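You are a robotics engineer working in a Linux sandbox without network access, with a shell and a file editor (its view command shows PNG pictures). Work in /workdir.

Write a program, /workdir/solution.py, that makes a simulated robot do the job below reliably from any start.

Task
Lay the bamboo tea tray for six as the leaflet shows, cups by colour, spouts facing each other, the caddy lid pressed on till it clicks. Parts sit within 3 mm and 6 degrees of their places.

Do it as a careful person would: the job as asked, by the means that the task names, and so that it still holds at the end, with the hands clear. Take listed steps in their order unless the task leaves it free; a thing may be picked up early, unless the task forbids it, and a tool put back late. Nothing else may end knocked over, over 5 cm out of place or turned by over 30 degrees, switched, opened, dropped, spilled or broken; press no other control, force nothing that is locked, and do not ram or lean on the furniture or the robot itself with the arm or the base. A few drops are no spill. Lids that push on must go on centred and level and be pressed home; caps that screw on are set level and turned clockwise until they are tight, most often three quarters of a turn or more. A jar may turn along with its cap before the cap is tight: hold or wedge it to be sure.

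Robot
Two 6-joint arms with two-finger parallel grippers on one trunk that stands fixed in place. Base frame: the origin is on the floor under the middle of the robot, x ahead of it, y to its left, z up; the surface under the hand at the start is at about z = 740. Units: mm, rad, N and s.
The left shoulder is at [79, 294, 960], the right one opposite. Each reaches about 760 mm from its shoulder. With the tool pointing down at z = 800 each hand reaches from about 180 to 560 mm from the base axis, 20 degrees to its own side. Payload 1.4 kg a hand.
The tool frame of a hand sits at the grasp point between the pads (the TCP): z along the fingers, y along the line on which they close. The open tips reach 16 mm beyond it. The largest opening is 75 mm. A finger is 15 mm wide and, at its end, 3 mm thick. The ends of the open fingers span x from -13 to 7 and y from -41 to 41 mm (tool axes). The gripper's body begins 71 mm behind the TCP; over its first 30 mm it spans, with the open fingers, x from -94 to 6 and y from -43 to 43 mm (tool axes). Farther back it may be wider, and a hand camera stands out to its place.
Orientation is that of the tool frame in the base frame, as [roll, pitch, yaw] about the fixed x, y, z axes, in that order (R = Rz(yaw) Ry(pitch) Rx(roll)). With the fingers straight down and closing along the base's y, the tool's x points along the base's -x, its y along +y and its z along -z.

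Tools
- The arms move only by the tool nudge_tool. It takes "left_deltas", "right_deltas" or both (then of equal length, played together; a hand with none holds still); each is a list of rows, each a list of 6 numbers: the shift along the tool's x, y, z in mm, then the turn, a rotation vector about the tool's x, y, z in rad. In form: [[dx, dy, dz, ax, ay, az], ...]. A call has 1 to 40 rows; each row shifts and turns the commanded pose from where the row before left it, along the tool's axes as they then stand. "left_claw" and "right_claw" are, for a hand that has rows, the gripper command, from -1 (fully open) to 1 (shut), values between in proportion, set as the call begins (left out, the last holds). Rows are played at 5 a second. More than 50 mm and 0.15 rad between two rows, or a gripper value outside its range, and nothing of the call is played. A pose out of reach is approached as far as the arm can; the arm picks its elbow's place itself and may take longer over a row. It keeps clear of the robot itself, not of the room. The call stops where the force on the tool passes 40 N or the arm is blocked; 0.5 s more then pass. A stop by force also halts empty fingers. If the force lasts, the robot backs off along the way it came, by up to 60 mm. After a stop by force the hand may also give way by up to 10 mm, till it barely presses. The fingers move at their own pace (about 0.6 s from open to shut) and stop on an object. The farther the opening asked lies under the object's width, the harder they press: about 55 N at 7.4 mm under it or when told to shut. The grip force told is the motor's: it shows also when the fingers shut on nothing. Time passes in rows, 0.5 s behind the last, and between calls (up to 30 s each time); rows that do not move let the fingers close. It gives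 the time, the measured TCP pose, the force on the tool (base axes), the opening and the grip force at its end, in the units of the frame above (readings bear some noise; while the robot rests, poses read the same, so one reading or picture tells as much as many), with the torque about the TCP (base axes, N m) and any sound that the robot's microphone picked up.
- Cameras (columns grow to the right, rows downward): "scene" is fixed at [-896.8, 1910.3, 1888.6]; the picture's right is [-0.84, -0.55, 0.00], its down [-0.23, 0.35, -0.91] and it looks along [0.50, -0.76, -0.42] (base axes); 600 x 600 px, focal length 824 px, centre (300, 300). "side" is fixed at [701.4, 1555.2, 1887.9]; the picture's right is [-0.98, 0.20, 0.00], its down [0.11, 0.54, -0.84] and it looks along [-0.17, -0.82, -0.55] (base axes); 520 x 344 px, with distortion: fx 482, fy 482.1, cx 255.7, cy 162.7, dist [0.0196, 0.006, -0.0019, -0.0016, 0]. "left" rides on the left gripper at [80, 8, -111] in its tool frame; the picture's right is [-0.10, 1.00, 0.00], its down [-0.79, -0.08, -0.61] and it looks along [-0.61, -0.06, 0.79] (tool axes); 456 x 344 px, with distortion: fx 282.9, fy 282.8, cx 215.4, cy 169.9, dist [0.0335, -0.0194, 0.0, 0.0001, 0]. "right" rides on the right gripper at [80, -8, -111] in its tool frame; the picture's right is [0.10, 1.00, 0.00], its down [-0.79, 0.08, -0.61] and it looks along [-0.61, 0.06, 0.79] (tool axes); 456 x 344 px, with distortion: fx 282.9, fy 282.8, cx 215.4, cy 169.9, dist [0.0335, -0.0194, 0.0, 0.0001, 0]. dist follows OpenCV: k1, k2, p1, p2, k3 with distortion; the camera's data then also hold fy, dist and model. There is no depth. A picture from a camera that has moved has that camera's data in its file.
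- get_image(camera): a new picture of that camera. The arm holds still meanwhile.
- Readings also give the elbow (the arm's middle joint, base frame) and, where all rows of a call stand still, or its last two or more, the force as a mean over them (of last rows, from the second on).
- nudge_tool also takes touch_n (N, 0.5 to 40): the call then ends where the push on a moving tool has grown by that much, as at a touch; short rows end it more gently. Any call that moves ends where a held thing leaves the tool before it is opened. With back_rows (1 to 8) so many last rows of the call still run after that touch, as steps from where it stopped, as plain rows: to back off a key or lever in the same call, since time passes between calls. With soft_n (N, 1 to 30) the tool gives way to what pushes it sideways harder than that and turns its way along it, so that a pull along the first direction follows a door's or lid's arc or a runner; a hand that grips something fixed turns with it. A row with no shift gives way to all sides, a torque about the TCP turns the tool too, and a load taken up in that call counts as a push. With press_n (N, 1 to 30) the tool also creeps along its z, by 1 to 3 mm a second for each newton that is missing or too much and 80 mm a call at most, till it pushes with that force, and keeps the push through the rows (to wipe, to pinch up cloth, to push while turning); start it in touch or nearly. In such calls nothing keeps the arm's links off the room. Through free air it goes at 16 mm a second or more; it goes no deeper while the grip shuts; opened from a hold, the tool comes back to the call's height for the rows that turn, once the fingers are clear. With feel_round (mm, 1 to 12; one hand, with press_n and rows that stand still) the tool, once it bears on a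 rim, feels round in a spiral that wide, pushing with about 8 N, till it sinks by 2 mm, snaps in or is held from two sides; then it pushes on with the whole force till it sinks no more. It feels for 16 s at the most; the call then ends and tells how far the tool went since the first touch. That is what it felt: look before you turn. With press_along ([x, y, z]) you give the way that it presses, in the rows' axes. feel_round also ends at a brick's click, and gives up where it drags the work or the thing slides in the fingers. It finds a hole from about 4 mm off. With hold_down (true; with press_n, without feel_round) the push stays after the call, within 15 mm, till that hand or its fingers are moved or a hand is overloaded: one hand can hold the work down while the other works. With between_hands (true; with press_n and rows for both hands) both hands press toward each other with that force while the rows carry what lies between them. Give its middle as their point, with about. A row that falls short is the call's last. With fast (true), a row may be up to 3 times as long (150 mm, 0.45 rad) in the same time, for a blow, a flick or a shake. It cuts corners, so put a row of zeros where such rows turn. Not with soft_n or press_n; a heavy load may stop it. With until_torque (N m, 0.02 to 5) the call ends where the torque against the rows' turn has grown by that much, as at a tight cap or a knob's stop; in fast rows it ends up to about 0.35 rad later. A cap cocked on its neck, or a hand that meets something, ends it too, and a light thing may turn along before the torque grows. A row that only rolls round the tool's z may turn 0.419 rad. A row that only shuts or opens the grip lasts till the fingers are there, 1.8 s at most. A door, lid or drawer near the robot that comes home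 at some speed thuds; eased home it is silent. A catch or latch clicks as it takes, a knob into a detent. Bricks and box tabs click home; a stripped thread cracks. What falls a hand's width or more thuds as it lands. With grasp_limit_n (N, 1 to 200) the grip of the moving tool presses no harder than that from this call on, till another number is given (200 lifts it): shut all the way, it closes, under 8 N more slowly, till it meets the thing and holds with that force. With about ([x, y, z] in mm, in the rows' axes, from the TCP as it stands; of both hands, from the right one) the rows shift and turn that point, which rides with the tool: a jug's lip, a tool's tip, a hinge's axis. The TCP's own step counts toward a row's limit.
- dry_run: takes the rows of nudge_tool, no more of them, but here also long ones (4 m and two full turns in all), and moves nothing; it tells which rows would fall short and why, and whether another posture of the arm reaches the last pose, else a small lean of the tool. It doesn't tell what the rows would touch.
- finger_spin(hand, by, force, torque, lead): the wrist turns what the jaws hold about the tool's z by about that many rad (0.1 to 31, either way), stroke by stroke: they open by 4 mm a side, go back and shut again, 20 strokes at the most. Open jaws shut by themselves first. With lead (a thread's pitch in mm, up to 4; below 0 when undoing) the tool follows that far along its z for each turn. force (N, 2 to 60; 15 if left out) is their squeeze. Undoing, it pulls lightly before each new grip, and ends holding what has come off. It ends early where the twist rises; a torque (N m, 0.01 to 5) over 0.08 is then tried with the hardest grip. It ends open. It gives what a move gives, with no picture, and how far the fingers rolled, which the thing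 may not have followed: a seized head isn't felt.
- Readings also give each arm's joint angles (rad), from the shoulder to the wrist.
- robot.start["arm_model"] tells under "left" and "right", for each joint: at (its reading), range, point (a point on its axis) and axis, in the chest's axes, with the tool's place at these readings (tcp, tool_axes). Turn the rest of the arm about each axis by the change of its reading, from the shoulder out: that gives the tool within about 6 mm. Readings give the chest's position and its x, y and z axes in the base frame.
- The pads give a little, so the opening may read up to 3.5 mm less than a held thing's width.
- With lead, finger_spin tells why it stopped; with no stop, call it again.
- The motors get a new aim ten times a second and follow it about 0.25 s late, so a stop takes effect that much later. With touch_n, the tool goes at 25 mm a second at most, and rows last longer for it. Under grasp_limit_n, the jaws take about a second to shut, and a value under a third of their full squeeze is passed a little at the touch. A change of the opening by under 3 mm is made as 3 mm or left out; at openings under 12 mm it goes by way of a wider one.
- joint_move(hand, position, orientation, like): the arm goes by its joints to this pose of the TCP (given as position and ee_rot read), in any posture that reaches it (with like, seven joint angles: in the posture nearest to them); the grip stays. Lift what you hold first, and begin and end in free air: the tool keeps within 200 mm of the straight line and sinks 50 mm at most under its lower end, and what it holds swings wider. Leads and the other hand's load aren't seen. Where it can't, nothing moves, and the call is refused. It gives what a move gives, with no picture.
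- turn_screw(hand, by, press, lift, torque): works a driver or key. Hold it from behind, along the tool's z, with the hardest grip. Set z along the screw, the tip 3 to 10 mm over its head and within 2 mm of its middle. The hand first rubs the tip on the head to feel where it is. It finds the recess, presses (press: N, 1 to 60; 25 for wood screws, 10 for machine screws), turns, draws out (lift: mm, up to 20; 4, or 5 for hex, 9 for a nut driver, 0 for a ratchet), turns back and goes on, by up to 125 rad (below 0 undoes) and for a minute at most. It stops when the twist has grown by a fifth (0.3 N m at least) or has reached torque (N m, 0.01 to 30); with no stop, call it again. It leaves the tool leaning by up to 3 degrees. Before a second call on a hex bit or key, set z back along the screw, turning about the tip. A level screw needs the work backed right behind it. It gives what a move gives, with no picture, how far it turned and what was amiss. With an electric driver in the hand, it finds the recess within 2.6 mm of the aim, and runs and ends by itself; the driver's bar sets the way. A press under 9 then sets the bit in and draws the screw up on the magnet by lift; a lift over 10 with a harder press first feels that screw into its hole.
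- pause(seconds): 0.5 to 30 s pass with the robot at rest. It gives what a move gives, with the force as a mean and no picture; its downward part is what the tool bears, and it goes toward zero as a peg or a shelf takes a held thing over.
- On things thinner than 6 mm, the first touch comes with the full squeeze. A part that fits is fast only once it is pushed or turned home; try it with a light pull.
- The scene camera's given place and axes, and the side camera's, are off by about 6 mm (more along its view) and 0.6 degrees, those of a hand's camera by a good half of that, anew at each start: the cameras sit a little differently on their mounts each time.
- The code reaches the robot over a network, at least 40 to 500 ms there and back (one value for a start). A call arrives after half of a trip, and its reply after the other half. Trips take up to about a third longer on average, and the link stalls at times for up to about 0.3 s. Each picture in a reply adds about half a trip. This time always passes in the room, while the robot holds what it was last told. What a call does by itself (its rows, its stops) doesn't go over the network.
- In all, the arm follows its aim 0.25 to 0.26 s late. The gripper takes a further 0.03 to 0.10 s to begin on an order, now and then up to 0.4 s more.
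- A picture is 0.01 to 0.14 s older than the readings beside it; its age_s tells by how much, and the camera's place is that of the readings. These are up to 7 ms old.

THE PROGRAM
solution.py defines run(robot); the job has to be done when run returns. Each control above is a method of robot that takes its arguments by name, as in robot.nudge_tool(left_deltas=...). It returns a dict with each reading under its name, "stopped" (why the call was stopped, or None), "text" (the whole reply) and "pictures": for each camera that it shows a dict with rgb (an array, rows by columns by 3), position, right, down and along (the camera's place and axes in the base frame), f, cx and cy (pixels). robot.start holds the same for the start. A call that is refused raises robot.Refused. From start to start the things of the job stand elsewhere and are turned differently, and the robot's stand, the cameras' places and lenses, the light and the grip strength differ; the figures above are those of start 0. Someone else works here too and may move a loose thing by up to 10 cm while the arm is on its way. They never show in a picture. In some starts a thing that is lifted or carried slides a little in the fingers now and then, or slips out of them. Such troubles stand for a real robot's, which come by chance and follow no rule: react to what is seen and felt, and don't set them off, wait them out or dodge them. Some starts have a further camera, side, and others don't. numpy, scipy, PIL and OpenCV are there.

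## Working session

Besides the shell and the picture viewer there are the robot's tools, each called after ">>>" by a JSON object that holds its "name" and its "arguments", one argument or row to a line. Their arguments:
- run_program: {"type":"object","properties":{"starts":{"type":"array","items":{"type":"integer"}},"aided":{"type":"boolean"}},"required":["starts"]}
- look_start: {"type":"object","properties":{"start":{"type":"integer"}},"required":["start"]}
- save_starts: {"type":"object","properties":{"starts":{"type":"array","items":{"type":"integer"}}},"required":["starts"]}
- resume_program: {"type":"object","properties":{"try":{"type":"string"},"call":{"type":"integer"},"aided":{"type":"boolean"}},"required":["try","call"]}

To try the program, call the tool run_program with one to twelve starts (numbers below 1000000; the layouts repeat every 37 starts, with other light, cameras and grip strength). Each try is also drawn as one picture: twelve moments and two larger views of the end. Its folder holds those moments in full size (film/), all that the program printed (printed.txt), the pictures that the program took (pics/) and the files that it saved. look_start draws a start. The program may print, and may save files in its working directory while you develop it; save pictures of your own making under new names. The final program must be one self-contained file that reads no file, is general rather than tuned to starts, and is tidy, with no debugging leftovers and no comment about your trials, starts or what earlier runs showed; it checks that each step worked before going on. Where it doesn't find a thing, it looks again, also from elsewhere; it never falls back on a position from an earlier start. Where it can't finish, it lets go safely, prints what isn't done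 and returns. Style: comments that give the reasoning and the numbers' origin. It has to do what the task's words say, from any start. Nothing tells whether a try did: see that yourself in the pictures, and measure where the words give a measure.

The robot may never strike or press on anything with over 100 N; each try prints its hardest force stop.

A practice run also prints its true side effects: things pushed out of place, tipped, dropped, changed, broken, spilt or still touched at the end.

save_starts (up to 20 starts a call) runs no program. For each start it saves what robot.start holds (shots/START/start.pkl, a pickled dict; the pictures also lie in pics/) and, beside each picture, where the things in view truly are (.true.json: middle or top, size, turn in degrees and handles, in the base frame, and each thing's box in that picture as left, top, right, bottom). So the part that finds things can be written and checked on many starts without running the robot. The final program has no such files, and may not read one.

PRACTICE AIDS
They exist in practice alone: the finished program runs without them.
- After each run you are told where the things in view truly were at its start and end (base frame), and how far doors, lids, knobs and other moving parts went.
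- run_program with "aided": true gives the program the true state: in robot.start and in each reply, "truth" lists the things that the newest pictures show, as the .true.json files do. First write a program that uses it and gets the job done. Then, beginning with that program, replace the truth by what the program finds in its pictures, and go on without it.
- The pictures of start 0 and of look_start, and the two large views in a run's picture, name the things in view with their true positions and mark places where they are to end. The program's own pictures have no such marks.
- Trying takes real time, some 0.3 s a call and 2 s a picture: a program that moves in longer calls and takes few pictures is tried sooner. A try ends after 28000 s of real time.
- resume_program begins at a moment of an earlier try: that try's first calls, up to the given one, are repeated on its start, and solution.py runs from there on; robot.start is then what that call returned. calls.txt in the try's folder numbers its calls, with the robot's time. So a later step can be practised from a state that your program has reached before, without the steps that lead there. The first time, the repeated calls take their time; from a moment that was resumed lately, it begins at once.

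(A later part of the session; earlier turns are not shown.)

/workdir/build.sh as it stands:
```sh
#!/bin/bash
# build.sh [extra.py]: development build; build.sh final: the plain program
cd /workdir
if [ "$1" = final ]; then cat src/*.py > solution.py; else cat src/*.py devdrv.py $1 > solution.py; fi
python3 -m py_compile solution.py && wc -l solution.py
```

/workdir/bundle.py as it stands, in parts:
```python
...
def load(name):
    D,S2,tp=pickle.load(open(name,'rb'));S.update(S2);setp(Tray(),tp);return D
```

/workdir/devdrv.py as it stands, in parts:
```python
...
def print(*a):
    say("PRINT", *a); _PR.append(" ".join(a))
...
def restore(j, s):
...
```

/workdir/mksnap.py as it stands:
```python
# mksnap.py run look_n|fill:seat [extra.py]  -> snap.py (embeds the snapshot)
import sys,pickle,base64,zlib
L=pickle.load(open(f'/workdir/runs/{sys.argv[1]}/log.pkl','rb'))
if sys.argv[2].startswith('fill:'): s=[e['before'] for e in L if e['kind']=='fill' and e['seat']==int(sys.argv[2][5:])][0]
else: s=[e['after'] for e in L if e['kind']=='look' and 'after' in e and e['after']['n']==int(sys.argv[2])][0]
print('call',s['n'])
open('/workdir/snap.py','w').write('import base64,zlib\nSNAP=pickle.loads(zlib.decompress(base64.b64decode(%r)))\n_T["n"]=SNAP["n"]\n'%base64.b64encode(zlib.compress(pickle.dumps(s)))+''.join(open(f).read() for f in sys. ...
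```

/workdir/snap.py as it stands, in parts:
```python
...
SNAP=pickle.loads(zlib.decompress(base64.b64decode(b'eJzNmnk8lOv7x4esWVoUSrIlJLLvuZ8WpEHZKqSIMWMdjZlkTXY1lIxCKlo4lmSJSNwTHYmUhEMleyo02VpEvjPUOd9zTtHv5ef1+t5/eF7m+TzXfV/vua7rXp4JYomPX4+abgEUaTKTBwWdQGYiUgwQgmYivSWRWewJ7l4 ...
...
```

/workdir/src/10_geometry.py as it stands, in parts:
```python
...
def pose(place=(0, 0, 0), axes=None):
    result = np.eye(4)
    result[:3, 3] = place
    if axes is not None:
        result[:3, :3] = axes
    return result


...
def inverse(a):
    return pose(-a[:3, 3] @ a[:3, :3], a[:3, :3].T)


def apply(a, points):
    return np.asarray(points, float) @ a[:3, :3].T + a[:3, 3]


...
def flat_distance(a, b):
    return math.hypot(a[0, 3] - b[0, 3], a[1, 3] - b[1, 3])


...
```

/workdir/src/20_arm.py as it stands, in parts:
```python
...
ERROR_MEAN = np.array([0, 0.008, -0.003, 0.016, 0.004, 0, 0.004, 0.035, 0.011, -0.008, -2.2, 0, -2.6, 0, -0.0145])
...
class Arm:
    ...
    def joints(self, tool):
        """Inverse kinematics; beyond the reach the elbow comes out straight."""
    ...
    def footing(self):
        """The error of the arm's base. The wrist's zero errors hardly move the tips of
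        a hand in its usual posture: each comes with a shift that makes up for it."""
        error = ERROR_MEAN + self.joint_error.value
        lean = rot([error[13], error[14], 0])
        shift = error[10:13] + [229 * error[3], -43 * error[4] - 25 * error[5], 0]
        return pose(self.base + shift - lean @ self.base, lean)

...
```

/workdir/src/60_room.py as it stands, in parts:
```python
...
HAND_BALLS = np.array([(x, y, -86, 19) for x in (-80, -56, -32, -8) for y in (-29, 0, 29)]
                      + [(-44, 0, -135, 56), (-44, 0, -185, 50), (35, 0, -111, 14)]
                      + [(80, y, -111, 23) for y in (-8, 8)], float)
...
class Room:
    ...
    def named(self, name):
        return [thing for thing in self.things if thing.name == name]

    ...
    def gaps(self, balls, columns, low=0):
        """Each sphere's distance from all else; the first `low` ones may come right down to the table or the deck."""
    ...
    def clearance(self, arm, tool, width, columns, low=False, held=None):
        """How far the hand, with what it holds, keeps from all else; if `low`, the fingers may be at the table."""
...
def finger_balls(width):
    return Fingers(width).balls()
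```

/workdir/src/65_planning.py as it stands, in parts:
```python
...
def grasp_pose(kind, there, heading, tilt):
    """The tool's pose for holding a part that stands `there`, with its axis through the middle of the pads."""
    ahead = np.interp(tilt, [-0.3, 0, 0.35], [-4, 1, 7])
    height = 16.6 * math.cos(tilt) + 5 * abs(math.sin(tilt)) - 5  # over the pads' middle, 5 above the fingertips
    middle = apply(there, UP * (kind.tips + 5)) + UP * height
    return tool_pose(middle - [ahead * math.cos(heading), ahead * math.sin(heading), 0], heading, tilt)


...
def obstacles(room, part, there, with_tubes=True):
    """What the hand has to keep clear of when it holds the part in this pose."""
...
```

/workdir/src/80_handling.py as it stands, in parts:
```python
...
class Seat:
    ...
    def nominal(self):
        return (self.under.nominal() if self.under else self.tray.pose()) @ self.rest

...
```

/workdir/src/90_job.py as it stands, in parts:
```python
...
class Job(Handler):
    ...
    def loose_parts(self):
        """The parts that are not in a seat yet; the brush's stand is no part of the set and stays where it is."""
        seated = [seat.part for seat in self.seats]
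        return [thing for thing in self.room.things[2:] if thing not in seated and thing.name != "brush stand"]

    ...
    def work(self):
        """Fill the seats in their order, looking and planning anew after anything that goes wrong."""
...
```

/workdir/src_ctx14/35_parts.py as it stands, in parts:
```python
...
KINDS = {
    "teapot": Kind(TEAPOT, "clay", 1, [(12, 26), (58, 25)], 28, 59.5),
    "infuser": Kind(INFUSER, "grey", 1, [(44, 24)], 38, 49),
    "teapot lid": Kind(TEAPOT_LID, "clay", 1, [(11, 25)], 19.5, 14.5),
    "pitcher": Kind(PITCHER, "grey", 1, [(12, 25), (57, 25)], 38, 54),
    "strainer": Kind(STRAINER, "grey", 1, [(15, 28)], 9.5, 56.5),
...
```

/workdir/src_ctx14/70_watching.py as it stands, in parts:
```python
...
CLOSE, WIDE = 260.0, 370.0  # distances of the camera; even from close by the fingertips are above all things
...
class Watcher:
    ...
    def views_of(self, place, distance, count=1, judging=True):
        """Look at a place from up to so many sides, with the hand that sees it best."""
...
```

```bash
cd /workdir && cat > ex36.py <<'EOF'
def DEV(j):
    restore(j,SNAP); _T["cap"]=SNAP["t"]+400
    j.seats=j.seats[:11]; j.work(); j.views_of(j.seats[10].nominal()[:3,3],CLOSE,1)
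EOF
python3 mksnap.py 034_start54 fill:10 ex36.py && ./build.sh snap.py; grep -n "PLAN" runs/034_start54/dev.txt | sed -n 9,20p
```

```text
call 521
2674 solution.py
453: 715.6 #409 PLAN brush [596.  205.1 745.2]  left cost 2.1 tilt 0.40 via [435.6 -63.3 762. ] lean 0.00 
480: 771.0 #432 PLAN brush [434.7 -63.8 762. ]  right cost 0.5 tilt 0.30  
520: 829.6 #467 PLAN stand [628.3 299.1 740.2]  left cost 1.3 tilt 0.50  
555: 892.8 #497 PLAN stand [335.7 135.8 740.5]  right cost 0.4 tilt 0.30  
584: 945.5 #521 PLAN stand [ 690.  -528.9  740. ]  None cost inf   RIGHTING
585: 945.5 #521 PLAN stand [475.2  94.9 740.7]  left cost 0.3 tilt 0.10  
619:1010.6 #550 PLAN stand [ 358.9 -325.2  740.3]  right cost 0.3 tilt 0.10  
647:1052.9 #573 PLAN stand [ 441.9 -315.5  740.6]  right cost 0.3 tilt 0.10  
678:1098.1 #599 PLAN green cup [ 379.  -415.1  740. ]  right cost 0.4 tilt 0.30  
705:1140.5 #621 PLAN white cup [433.4 184.9 740.1]  left cost 1.6 tilt 0.50  
737:1196.2 #648 PLAN blue cup [522.1 181.9 740.1]  left cost 0.2 tilt 0.10  
767:1243.6 #673 PLAN green cup [ 467.3 -404.   739.8]  right cost 0.2 tilt 0.10  
```

>>> {"name": "resume_program", "arguments": {
  "try": "034_start54",
  "call": 521
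}}

```text
start 54: the program ran to its end; ended at 996 s after 29 calls; force stops 0; side effects: none; picture: runs/036_start54/film.png
truly, at the start (base frame, mm): bamboo tea tray middle [492.0, -109.0, 759.0], turned -89.0 degrees; cup stand middle [335.0, 136.0, 748.0], turned -93.0 degrees; green tea cup middle [467.0, -404.0, 758.0], turned -90.0 degrees; cup stand middle [358.0, -325.0, 748.0], turned 89.0 degrees; white tea cup middle [433.0, 185.0, 758.0], turned -22.0 degrees; cup stand middle [474.0, 95.0, 748.0], turned -73.0 degrees; blue tea cup middle [548.0, -448.0, 758.0], turned -80.0 degrees; cup stand middle [440.0, -315.0, 748.0], turned -84.0 degrees; blue tea cup middle [521.0, 181.0, 758.0], turned 15.0 degrees; cup stand middle [627.0, 298.0, 748.0], turned -76.0 degrees; green tea cup middle [378.0, -415.0, 758.0], turned 93.0 degrees; cup stand middle [693.0, -531.0, 748.0], turned -9.0 degrees; white tea cup middle [350.0, 233.0, 758.0], turned 102.0 degrees; clay teapot middle [475.0, 290.0, 771.0], turned 15.0 degrees; tea infuser middle [343.0, 315.0, 762.0], turned -109.0 degrees; teapot lid middle [604.0, 115.0, 755.0], turned -75.0 degrees
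truly, at the end (base frame, mm): bamboo tea tray middle [492.0, -109.0, 759.0], turned -89.0 degrees; cup stand middle [476.0, -109.0, 764.0], turned -143.0 degrees; green tea cup middle [467.0, -404.0, 758.0], turned -90.0 degrees; cup stand middle [478.0, -201.0, 764.0], turned 75.0 degrees; white tea cup middle [433.0, 185.0, 758.0], turned -22.0 degrees; cup stand middle [474.0, 95.0, 748.0], turned -73.0 degrees; blue tea cup middle [548.0, -448.0, 758.0], turned -80.0 degrees; cup stand middle [440.0, -315.0, 748.0], turned -84.0 degrees; blue tea cup middle [521.0, 181.0, 758.0], turned 15.0 degrees; cup stand middle [475.0, -18.0, 764.0], turned -130.0 degrees; green tea cup middle [378.0, -415.0, 758.0], turned 93.0 degrees; cup stand middle [693.0, -531.0, 748.0], turned -9.0 degrees; white tea cup middle [350.0, 233.0, 758.0], turned 102.0 degrees; clay teapot middle [572.0, -22.0, 787.0], turned -87.0 degrees; tea infuser middle [573.0, -24.0, 798.0], turned 161.0 degrees; teapot lid middle [572.0, -24.0, 829.0], turned -101.0 degrees
t=996 troubles -1 []
```

```bash
cd /workdir; grep -n "PLAN\|SITS" runs/036_start54/dev.txt; ls -la --time-style=full-iso runs/036_start54 | head; uptime
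```

```text
1:   0.0 #521 PLAN stand [ 358.9 -325.2  740.3]  right cost 0.4 tilt 0.20  
32: 991.5 #548 SITS stand True [ 0.3 -0.4 -0.1] nominal 0.5 lean 0.0  hops 4 dips 1
total 1308
drwxr-xr-x   4 agent agent    4096 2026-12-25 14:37:12.675379575 +0000 .
drwxr-xr-x 113 agent agent    4096 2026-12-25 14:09:52.471453235 +0000 ..
-rw-r--r--   1 agent agent   12316 1970-01-01 00:00:00.000000000 +0000 calls.txt
-rw-r--r--   1 agent agent    2684 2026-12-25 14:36:23.982618029 +0000 dev.txt
drwxr-xr-x   2 agent agent    4096 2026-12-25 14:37:12.667379575 +0000 film
-rw-r--r--   1 agent agent 1058028 1970-01-01 00:00:00.000000000 +0000 film.png
-rw-r--r--   1 agent agent   81334 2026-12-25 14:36:23.984131719 +0000 log.pkl
drwxr-xr-x   2 agent agent    4096 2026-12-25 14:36:23.405004641 +0000 pics
-rw-r--r--   1 agent agent      21 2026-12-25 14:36:23.984131719 +0000 printed.txt
 14:37:28 up 18:30,  0 users,  load average: 0.18, 0.06, 0.08
```

```bash
cd /workdir && cat > ex36.py <<'EOF'
def DEV(j):
    restore(j,SNAP); _T["cap"]=SNAP["t"]+300
    far=max((p for p in j.loose_parts() if p.name=="stand"),key=lambda p:p.pose()[0,3]); old=j.choose
    j.choose=lambda seat: far if far in j.room.things and not far.tray and far.pose()[0,3]>680 else min((p for p in j.loose_parts() if p.name=="stand"),key=lambda p:flat_distance(p.pose(),far.pose()))
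    j.seats=j.seats[:11]; j.work()
EOF
python3 mksnap.py 034_start54 fill:10 ex36.py && ./build.sh snap.py
```

```text
call 521
2676 solution.py
```

>>> {"name": "resume_program", "arguments": {
  "try": "034_start54",
  "call": 521
}}

```text
start 54: the program ran to its end; ended at 1030 s after 27 calls; force stops 1, the hardest at 40 N; side effects: none; picture: runs/037_start54/film.png
truly, at the start (base frame, mm): bamboo tea tray middle [492.0, -109.0, 759.0], turned -89.0 degrees; cup stand middle [335.0, 136.0, 748.0], turned -93.0 degrees; green tea cup middle [467.0, -404.0, 758.0], turned -90.0 degrees; cup stand middle [358.0, -325.0, 748.0], turned 89.0 degrees; white tea cup middle [433.0, 185.0, 758.0], turned -22.0 degrees; cup stand middle [474.0, 95.0, 748.0], turned -73.0 degrees; blue tea cup middle [548.0, -448.0, 758.0], turned -80.0 degrees; cup stand middle [440.0, -315.0, 748.0], turned -84.0 degrees; blue tea cup middle [521.0, 181.0, 758.0], turned 15.0 degrees; cup stand middle [627.0, 298.0, 748.0], turned -76.0 degrees; green tea cup middle [378.0, -415.0, 758.0], turned 93.0 degrees; cup stand middle [693.0, -531.0, 748.0], turned -9.0 degrees; white tea cup middle [350.0, 233.0, 758.0], turned 102.0 degrees; clay teapot middle [475.0, 290.0, 771.0], turned 15.0 degrees; tea infuser middle [343.0, 315.0, 762.0], turned -109.0 degrees; teapot lid middle [604.0, 115.0, 755.0], turned -75.0 degrees
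truly, at the end (base frame, mm): bamboo tea tray middle [492.0, -109.0, 759.0], turned -89.0 degrees; cup stand middle [476.0, -109.0, 764.0], turned -143.0 degrees; green tea cup middle [467.0, -404.0, 758.0], turned -90.0 degrees; cup stand middle [358.0, -325.0, 748.0], turned 89.0 degrees; white tea cup middle [433.0, 185.0, 758.0], turned -22.0 degrees; cup stand middle [474.0, 95.0, 748.0], turned -73.0 degrees; blue tea cup middle [340.0, 80.0, 758.0], turned 11.0 degrees; cup stand middle [440.0, -315.0, 748.0], turned -84.0 degrees; blue tea cup middle [521.0, 181.0, 758.0], turned 15.0 degrees; cup stand middle [475.0, -18.0, 764.0], turned -130.0 degrees; green tea cup middle [378.0, -415.0, 758.0], turned 93.0 degrees; cup stand middle [693.0, -531.0, 748.0], turned -9.0 degrees; white tea cup middle [350.0, 233.0, 758.0], turned 102.0 degrees; clay teapot middle [572.0, -22.0, 787.0], turned -87.0 degrees; tea infuser middle [573.0, -24.0, 798.0], turned 161.0 degrees; teapot lid middle [572.0, -24.0, 829.0], turned -101.0 degrees
t=1030 troubles 0 ['Trying again, as the right arm was stopped.']
```

```bash
cd /workdir && cat runs/037_start54/dev.txt | cut -c1-260; tail -32 runs/037_start54/calls.txt | cut -c1-200
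```

```text
   0.0 #521 PLAN stand [ 690.  -528.9  740. ]  None cost inf   RIGHTING
   0.0 #521 PLAN stand [ 690.  -528.9  740. ]  right cost 10.0 tilt 0.90  
   0.0 #521 PLAN blue cup [ 548.3 -448.2  739.8]  right cost 101.5 tilt 0.30 via [340.  80. 740.] lean 0.00 
 967.4 #522   move 25 sh 1.03 steer err [-5.2  1.2 -6.4] turn 23
 967.4 #523   look tool[-4.3  1.2 -0.2] focus[-0.7  0.4 -0.2] sup 64/76 tray 0/0 
 971.0 #524   move 12 sh 1.08 hop err [4.4 0.7 4.6] turn 12
 973.9 #525   move 11 sh 1.06 hop err [2.2 0.7 3.9] turn 20
 976.9 #526   move 11 sh 1.07 hop err [ 1.5 -0.   1. ] turn 15
 979.8 #527   move 11 sh 1.06 hop err [ 0.2 -0.4  0.9] turn 15
 981.4 #528   move 4 sh 1.07 step err [ 0.3 -0.6  0.9] turn 15
 982.5 #529   move 2 sh 1.08 step err [ 0.8 -0.7  0.7] turn 16
 982.5 #529   lower 0.8
 984.0 #530   grip 0 -> 48.8 force [ 0.5 -0.7  1.5]
 986.2 #531   move 7 sh 1.03 steer err [-0.4 -1.2 -0.6] turn 11
 991.0 #532   move 20 sh 0.82 steer err [ -1.   -4.2 -11. ] turn 24
 991.0 #533   look tool[-0.4 -2.  -0.2] held[ 0.5 -0.1 -0.2][ 0.5  1.2 -0.2] sup 59/72 tray 33/35 
 993.5 #534   move 6 sh 0.84 steer err [ 0.6 -0.6 -0.8] turn 11
 994.9 #535   move 3 sh 0.85 step err [ 0.6 -0.7 -1. ] turn 11
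 996.0 #536   move 2 sh 0.85 step err [ 0.2 -0.7 -0.5] turn 11
 996.0 #536   lower 0.5
 997.1 #537   move 2 sh 0.86 step err [ 0.5 -0.5  0.6] turn 10
 998.3 #538   move 2 sh 0.86 step err [ 0.6 -0.5  3.1] turn 10
 998.3 #538   lower 2.5
 999.4 #539   grip 61 -> 60.8 force [-0.9 -1.   0.3]
1001.6 #540   move 7 sh 0.79 steer err [2.1 0.  1.1] turn 9
1001.6 #541   look tool[0.  0.3 0.2] focus[-0.4 -0.5 -0.4] sup 68/81 tray 28/29 
1001.6 #541 PLAN stand [ 691.3 -529.9  740.1]  right cost 16.6 tilt 0.93  
1015.7 #542   move 35 sh 1.28 steer err [-4.9  3.  -6.7] turn 18
1015.7 #543   look tool[-5.3  1.7  1.6] focus[ 3.2 -1.4 -0.5] sup 150/177 tray 0/0 
1019.5 #544   move 13 sh 1.51 hop err [4.7 3.9 1.2] turn 10
1022.4 #545   move 11 sh 1.44 hop err [-5.9  3.1 -7.9] turn 26
1025.4 #546   move 11 sh 1.48 hop err [ 9.1  2.9 16.8] turn 36
1027.4 #547   REPLY stopped in row 7 (right hand): the force on the tool passed its limit at 40 N (the readings are from after the stop); the commanded pose is now the measured one []
1027.4 #547   move 11 sh 1.31 hop err [0. 0. 0.] turn 0
1029.5 #548   move 7 sh 1.29 steer err [ -2.7   1.1 -16.1] turn 41
1029.5 #548 PRINT Trying again, as the right arm was stopped.
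1029.5 #548 PLAN stand [ 694.5 -531.4  739.6]  None cost inf   RIGHTING
1029.5 #548 PLAN stand [ 694.5 -531.4  739.6]  None cost inf   RIGHTING
517 941.5 s nudge_tool
518 941.7 s get_image
519 943.4 s nudge_tool
520 945.5 s nudge_tool
521 945.7 s get_image
522 967.4 s nudge_tool
523 967.6 s get_image
524 971.0 s nudge_tool
525 973.9 s nudge_tool
526 976.9 s nudge_tool
527 979.8 s nudge_tool
528 981.4 s nudge_tool
529 982.5 s nudge_tool
530 984.0 s nudge_tool
531 986.2 s nudge_tool
532 991.0 s nudge_tool
533 991.2 s get_image
534 993.5 s nudge_tool
535 994.9 s nudge_tool
536 996.0 s nudge_tool
537 997.1 s nudge_tool
538 998.3 s nudge_tool
539 999.4 s nudge_tool
540 1001.6 s nudge_tool
541 1001.8 s get_image
542 1015.7 s nudge_tool
543 1015.9 s get_image
544 1019.5 s nudge_tool
545 1022.4 s nudge_tool
546 1025.4 s nudge_tool
547 1027.4 s nudge_tool
548 1029.5 s nudge_tool
```

View /workdir/runs/037_start54/film.png

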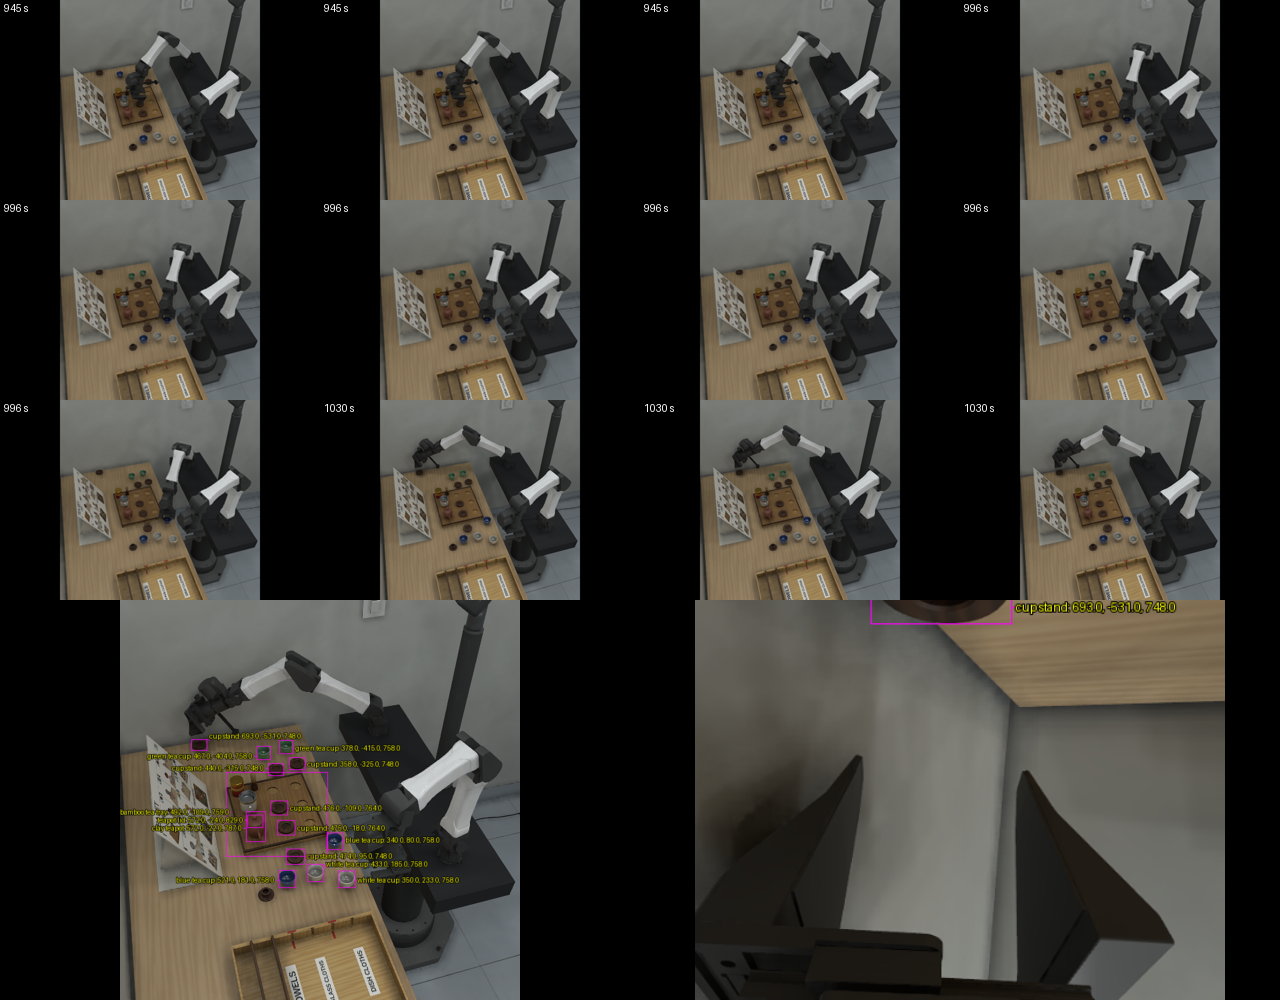

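```bash
cd /workdir && cat lib.py | head -40; cat t8.py | head -40; python3 - <<'EOF'
import pickle
s=pickle.load(open('shots/0/start.pkl','rb'))
for j in s['arm_model']['right']['joints'] if 'joints' in s['arm_model']['right'] else s['arm_model']['right'].items(): print(j)
EOF
```

```text
# development: load src/*.py into one namespace, plus drawing helpers
import glob,pickle,json,time,os,sys
for _f in sorted(glob.glob('/workdir/src/*.py')): exec(compile(open(_f).read(),_f,'exec'))
np.set_printoptions(precision=2,suppress=True,linewidth=190)
class FakeRobot:
    def __init__(s): s.start=pickle.load(open('/workdir/shots/0/start.pkl','rb'))
def mkarms():
    r=FakeRobot();return {h:Arm(r,h) for h in('left','right')}
def told_q(a,d):
    u,_,vt=np.linalg.svd(np.array([d['right'],d['down'],d['along']]).T)
    return a.joints(pose(d['position'],u@vt)@inverse(a.told_mount))
def load_survey(path):
    L=pickle.load(open(path,'rb'));arms=mkarms();P=[]
    for l in L:
        a=arms[l['h']];a.width=l['w']
        if 'q' in l: a.q=l['q']-np.eye(6)[0]*(BACKLASH*np.sign(l['lead'][0]) if '/008' in path else 0)
        else: a.q=told_q(a,l['pic'])
        p=Picture(a,l['pic']);p.log=l;P.append(p)
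    return arms,P
def truth(s):
    seen={}
    for f in glob.glob(f'/workdir/shots/{s%37}/pics/*.true.json'):
        for t in json.load(open(f))['things']: seen[(t['name'],tuple(t['centre']))]=t
    return list(seen.values())
def draw(p,things,scene=(),k=1,around=None,w=110,gamma=.75,size=None,mask=False):
    rgb=p.rgb
    if mask: rgb=np.where(p.free[...,None]>0,rgb,rgb//2+np.array([0,0,60],'u1'))
    if around is not None:
        tool=p.tool();c=apply(inverse(p.camera())@around.pose(tool),around.shape.middle);x,y=p.project(c)
        w=w or 2.15*around.shape.ball*283/c[2]
        k=(size/w) if size else k
        M=np.array([[-k,0,k*(x+w/2)],[0,-k,k*(y+w/2)]]);sh=(size or int(w*k),)*2
    else:
        H,W=rgb.shape[:2];M=np.array([[-k,0,k*(W-1)],[0,-k,k*(H-1)]],float);sh=(int(W*k),int(H*k))
    im=cv2.warpAffine((255*(rgb/255.)**gamma).astype('u1'),M,sh,flags=cv2.INTER_CUBIC)
    for t in things:
        _,px,_=p.outline(t,scene)
        for u in px@M[:,:2].T+M[:,2]:
            if np.all(abs(u)<3000): cv2.circle(im,tuple(np.round(u*8).astype(int).tolist()),7,(0,255,255),-1,cv2.LINE_AA,3)
    return im
from t7 import *
def job_last(run,seat):
    r=Run(run); e=[e for e in r.L if e['kind']=='fill' and e['seat']==seat][-1]
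    class R0:
        start=pickle.load(open('shots/0/start.pkl','rb')); Refused=Exception
    j=Job(R0()); restore(j,e['before']); return j
if __name__=='__main__':
  j=job_last('034_start49',2);p=j.room.named('teapot lid')[0]
  print([(t.name,t.pose()[:3,3].round()) for t in j.room.standing() if flat_distance(t.pose(),p.pose())<260 and not t.tray]);why(j,j.arms[0],p,p.pose())
  print(j.plan(p,j.seats[2]).cost,[c.min() for c in j.pick_costs(p).values()])
  j.room.things=[t for t in j.room.things if t.name!='brush stand'];print('no stand');why(j,j.arms[0],p,p.pose())
  j=job_last('034_start54',10);p=min(j.room.named('stand'),key=lambda t:t.pose()[1,3])
  print([(t.name,t.pose()[:3,3].round()) for t in j.room.standing() if flat_distance(t.pose(),p.pose())<260 and not t.tray]);why(j,j.arms[1],p,p.pose())
  j.room.things=[t for t in j.room.things if t.name!='blue cup' or t.tray];print('no cup');why(j,j.arms[1],p,p.pose())
  print([c.min() for c in j.pick_costs(p).values()], j.plan(p,j.seats[10]).cost)
('at', [0.72326, 0.20717, 0.0, 1.45822, 1.47201, 1.57289, 0.71908])
('range', [[-2.58309, 3.01942], [-1.53589, 2.05949], [0.0, 0.0], [0.03491, 3.05433], [-1.53589, 1.53589], [0.03491, 3.10669], [-2.05949, 2.05949]])
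('point', [[60.0, -300.0, -40.9], [75.0, -286.7, 0.0], [75.0, -286.7, 0.0], [115.7, -250.8, 258.4], [302.8, -85.6, 294.9], [332.6, -59.3, 221.1], [303.2, -85.4, 185.6]])
('axis', [[0.0, 0.0, 1.0], [-0.6618, 0.7497, 0.0], [0.0, 0.0, 0.0], [-0.6618, 0.7497, 0.0], [-0.6618, 0.7497, 0.0], [-0.7497, -0.6618, -0.004], [0.0044, 0.0011, -1.0]])
('slides', [False, False, False, False, False, False, False])
('tcp', [259.8, -85.4, 54.4])
('tool_axes', [[-1.0, -0.0042, -0.0044], [-0.0042, 1.0, 0.001], [0.0044, 0.0011, -1.0]])
```

```bash
cd /workdir && cat > t10.py <<'EOF'
from t8 import *
r=Run('037_start54'); E=[e for e in r.L if e['kind']=='look' and 'after' in e]
class R0:
    start=pickle.load(open('shots/0/start.pkl','rb')); Refused=Exception
j=Job(R0()); restore(j,E[-1]['after']); a=j.arms[1]; room=j.room
p=min(room.named('stand'),key=lambda t:t.pose()[1,3]); kind=KINDS['stand']
print('stand',p.pose()[:3,3],'right',room.right,'q',a.q,'goal',a.goal, 'joint err',ERROR_MEAN+a.joint_error.value)
cols=obstacles(room,p,p.pose())
bear=math.atan2(*(p.pose()[:3,3]-a.base)[1::-1]);print('bearing',bear)
for tilt in (0.75,0.8,0.85,0.9,0.95,1.0,1.05,1.1,1.2):
    for dh in (-0.3,-0.15,0,0.15,0.3):
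        t=grasp_pose(kind,p.pose(),bear+dh,tilt); q=a.joints(inverse(a.footing())@t)
        fb=finger_balls(70); hb=HAND_BALLS.copy(); hb[:,:3]=apply(t,hb[:,:3])
        g=room.gaps(hb,cols)
        if dh in(0,0.15,-0.15): print(tilt,dh,'q',q,'clear %.1f'%room.clearance(a,t,70,cols,low=True),'handgap %.1f'%g.min(),'ball',HAND_BALLS[g.argmin()])
e=r.L[-1]['before']; print('end q',e['arms'][1]['q'])
EOF
python3 t10.py; ls runs/037_start54/film runs/037_start54/pics | tail -22
```

```text
stand [ 694.53 -531.38  739.59] right -566.0 q [-0.3   1.28  0.74  0.3  -0.19  0.19] goal [-0.3   1.29  0.71  0.3  -0.19  0.18] joint err [ 0.    0.   -0.   -0.08  0.03 -0.06  0.01  0.03  0.01 -0.01 -2.82  0.54 -1.33 -0.   -0.01]
bearing -0.34966211616825355
0.75 -0.15 q [-0.32  1.56  0.24  0.61 -0.13  0.13] clear -8.5 handgap 11.6 ball [-80. -29. -86.  19.]
0.75 0 q [-0.34  1.56  0.24  0.6  -0.01  0.01] clear -10.1 handgap 8.8 ball [-80. -29. -86.  19.]
0.75 0.15 q [-0.36  1.56  0.24  0.61  0.11 -0.12] clear -10.5 handgap 6.6 ball [-80. -29. -86.  19.]
0.8 -0.15 q [-0.32  1.58  0.24  0.55 -0.13  0.13] clear -6.0 handgap 14.4 ball [-80. -29. -86.  19.]
0.8 0 q [-0.34  1.58  0.24  0.54 -0.01  0.01] clear -8.3 handgap 10.8 ball [-80. -29. -86.  19.]
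0.8 0.15 q [-0.36  1.58  0.24  0.54  0.11 -0.12] clear -9.5 handgap 7.8 ball [-80. -29. -86.  19.]
0.85 -0.15 q [-0.31  1.59  0.24  0.48 -0.14  0.12] clear -3.4 handgap 12.7 ball [  80.   -8. -111.   23.]
0.85 0 q [-0.34  1.59  0.24  0.47 -0.01  0.01] clear -6.5 handgap 12.7 ball [  80.   -8. -111.   23.]
0.85 0.15 q [-0.36  1.59  0.24  0.48  0.12 -0.11] clear -8.5 handgap 8.9 ball [-80. -29. -86.  19.]
0.9 -0.15 q [-0.31  1.46  0.55  0.26 -0.15  0.12] clear -0.9 handgap 5.4 ball [  80.   -8. -111.   23.]
0.9 0 q [-0.34  1.43  0.6   0.22 -0.01  0.  ] clear -4.7 handgap 5.4 ball [  80.   -8. -111.   23.]
0.9 0.15 q [-0.37  1.45  0.56  0.25  0.13 -0.11] clear -7.4 handgap 5.4 ball [  80.   -8. -111.   23.]
0.95 -0.15 q [-0.31  1.39  0.72  0.1  -0.16  0.11] clear -2.0 handgap -2.0 ball [  80.   -8. -111.   23.]
0.95 0 q [-0.34  1.38  0.75  0.08 -0.01  0.  ] clear -2.9 handgap -2.0 ball [  80.   -8. -111.   23.]
0.95 0.15 q [-0.37  1.39  0.73  0.1   0.14 -0.1 ] clear -6.4 handgap -2.0 ball [  80.   -8. -111.   23.]
1.0 -0.15 q [-0.31  1.35  0.84 -0.03 -0.16  0.1 ] clear -9.4 handgap -9.4 ball [  80.   -8. -111.   23.]
1.0 0 q [-0.34  1.34  0.86 -0.05 -0.01  0.  ] clear -9.4 handgap -9.4 ball [  80.   -8. -111.   23.]
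1.0 0.15 q [-0.37  1.35  0.84 -0.03  0.14 -0.1 ] clear -9.4 handgap -9.4 ball [  80.   -8. -111.   23.]
1.05 -0.15 q [-0.3   1.33  0.93 -0.14 -0.17  0.1 ] clear -16.8 handgap -16.8 ball [  80.   -8. -111.   23.]
1.05 0 q [-0.34  1.32  0.95 -0.17 -0.01  0.  ] clear -16.8 handgap -16.8 ball [  80.   -8. -111.   23.]
1.05 0.15 q [-0.37  1.33  0.93 -0.15  0.15 -0.09] clear -16.8 handgap -16.8 ball [  80.   -8. -111.   23.]
1.1 -0.15 q [-0.3   1.32  1.   -0.25 -0.18  0.09] clear -24.2 handgap -24.2 ball [  80.   -8. -111.   23.]
1.1 0 q [-0.34  1.31  1.02 -0.28 -0.01  0.  ] clear -24.2 handgap -24.2 ball [  80.   -8. -111.   23.]
1.1 0.15 q [-0.37  1.32  1.   -0.26  0.15 -0.08] clear -24.2 handgap -24.2 ball [  80.   -8. -111.   23.]
1.2 -0.15 q [-0.3   1.32  1.1  -0.46 -0.19  0.07] clear -38.9 handgap -38.9 ball [  80.   -8. -111.   23.]
1.2 0 q [-0.34  1.31  1.13 -0.48 -0.01  0.  ] clear -38.9 handgap -38.9 ball [  80.   -8. -111.   23.]
1.2 0.15 q [-0.38  1.31  1.11 -0.46  0.16 -0.07] clear -38.9 handgap -38.9 ball [  80.   -8. -111.   23.]
end q [-0.3   1.29  0.61  0.34 -0.17  0.17]
02_945s.png
03_996s.png
04_996s.png
05_996s.png
06_996s.png
07_996s.png
08_996s.png
09_1030s.png
10_1030s.png
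11_1030s.png

runs/037_start54/pics:
572_right.json
572_right.png
574_right.json
574_right.png
584_right.json
584_right.png
593_right.json
593_right.png
595_right.json
595_right.png
```

```bash
cd /workdir && rm -f v/a.png && python3 - <<'EOF'
import cv2,numpy as np,glob
a=cv2.imread('runs/037_start54/pics/595_right.png')[::-1,::-1]
f=cv2.imread('runs/037_start54/film/11_1030s.png');print(f.shape)
h,w=f.shape[:2]
c=cv2.resize(f[int(.05*h):int(.45*h),int(.1*w):int(.7*w)],None,fx=2,fy=2,interpolation=cv2.INTER_CUBIC)
a=cv2.resize(a,None,fx=c.shape[0]/344,fy=c.shape[0]/344)[:c.shape[0]]
im=np.hstack([a,c[:a.shape[0]]]);cv2.imwrite('v/a.png',(255*(im/255)**.7).astype('u1'))
EOF
cat runs/037_start54/pics/595_right.json | head -c 600
```

```text
(400, 640, 3)
{"position": [569.3, -452.8, 800.9], "right": [0.4774, 0.8763, -0.0651], "down": [0.0975, 0.0208, 0.995], "along": [0.8732, -0.4814, -0.0755], "f": 282.9, "cx": 215.4, "cy": 169.9, "fy": 282.8, "dist": [0.0335, -0.0194, 0.0, 0.0001, 0], "model": "radial", "age_s": 0.127}
```

View /workdir/v/a.png

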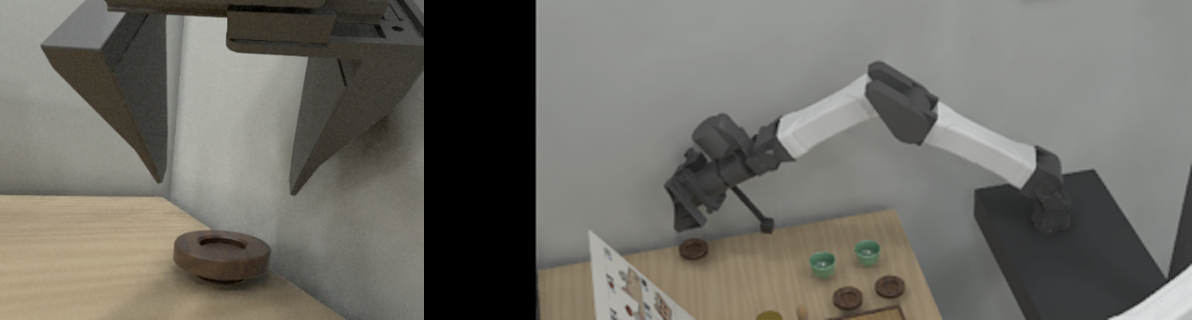

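```bash
cd /workdir && cat plansim.py; python3 - <<'EOF'
import pickle,numpy as np
L=pickle.load(open('layouts.pkl','rb'))
print(type(L), list(L)[:30] if isinstance(L,dict) else len(L))
v=L[17]; print(type(v), (list(v) if isinstance(v,dict) else v[:2]))
EOF
```

```text
from rep import *
import sys,time
LAY=pickle.load(open('layouts.pkl','rb'))
class Sim(Job):
    def note(s,*a): s.log.append(' '.join(str(x) for x in a))
    def clear_doubts(s):
        for t in s.room.standing(): t.doubted=False
    def search(s,*a): return False
    def drive(s,arm,goal,width=None):
        if width is not None and not arm.holds: arm.width=width
        w=route(s.room,arm,goal,arm.width);arm.q=arm.goal=w[-1]
    def pick(s,part,m):
        a=m.arm;k=KINDS[part.name];s.n+=1
        if m.cost>5 or (m.spot is not None and part.name!='brush'): s.note('%s%s c%.0f t%.2f%s'%(part.name,part.pose()[:2,3].round().astype(int),m.cost,tilt_of(m.grasp),' via' if m.spot is not None else ''))
        s.travel(a,raised(a,m.grasp,m.grasp[2,3]+hover_for(k)),opening_for(k))
        a.q=a.goal=a.reading_for(m.grasp);a.width=k.width;part.move(part.pose(),IN_HAND,hand=a);a.holds=part;s.up(a)
    def up(s,a): a.q=a.goal=a.reading_for(raised(a,a.aim(),a.aim()[2,3]+HOVER))
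    def put(s,part,m,there,h):
        a=m.arm;tool=holding(part,there,m.heading,m.lean);s.travel(a,shifted(tool,h*UP));a.q=a.goal=a.reading_for(tool)
        p=part.pose();a.holds=None;s.room.settle(part,upright(there[:3,3],yaw_of(p)),SEEN);a.width=min(75,a.width+12);s.up(a)
    def set_down(s,part,m): s.put(part,m,m.spot,APPROACH)
    def insert(s,part,m,seat): s.put(part,m,seat.pose(),seat.depth+APPROACH)
    def press(s,seat): return True
def sim(l,mod=None):
    j=Sim(FakeRobot());restore(j,pickle.loads(pickle.dumps(LAY[l])));j.log=[];j.n=0
    if mod: mod(j)
    t0=time.time();j.work()
    if j.undone(): j.note('|| again');j.work()
    print(l,'moves',j.n,'UNDONE' if j.undone() else 'ok',[s.name for s in j.undone()] or '','; '.join(j.log),'%.0fs'%(time.time()-t0),flush=True)
    return j
if __name__=='__main__':
    for l in map(int,sys.argv[1:]):
        if l in LAY: sim(l)
<class 'dict'> [17, 14, 12, 10, 7, 4, 16, 9, 5, 3, 2, 1, 8, 23, 22, 21, 20, 19, 18, 15, 13, 6, 11, 0]
<class 'dict'> ['n', 't', 'arms', 'things', 'room', 'clicked', 'seats']
```

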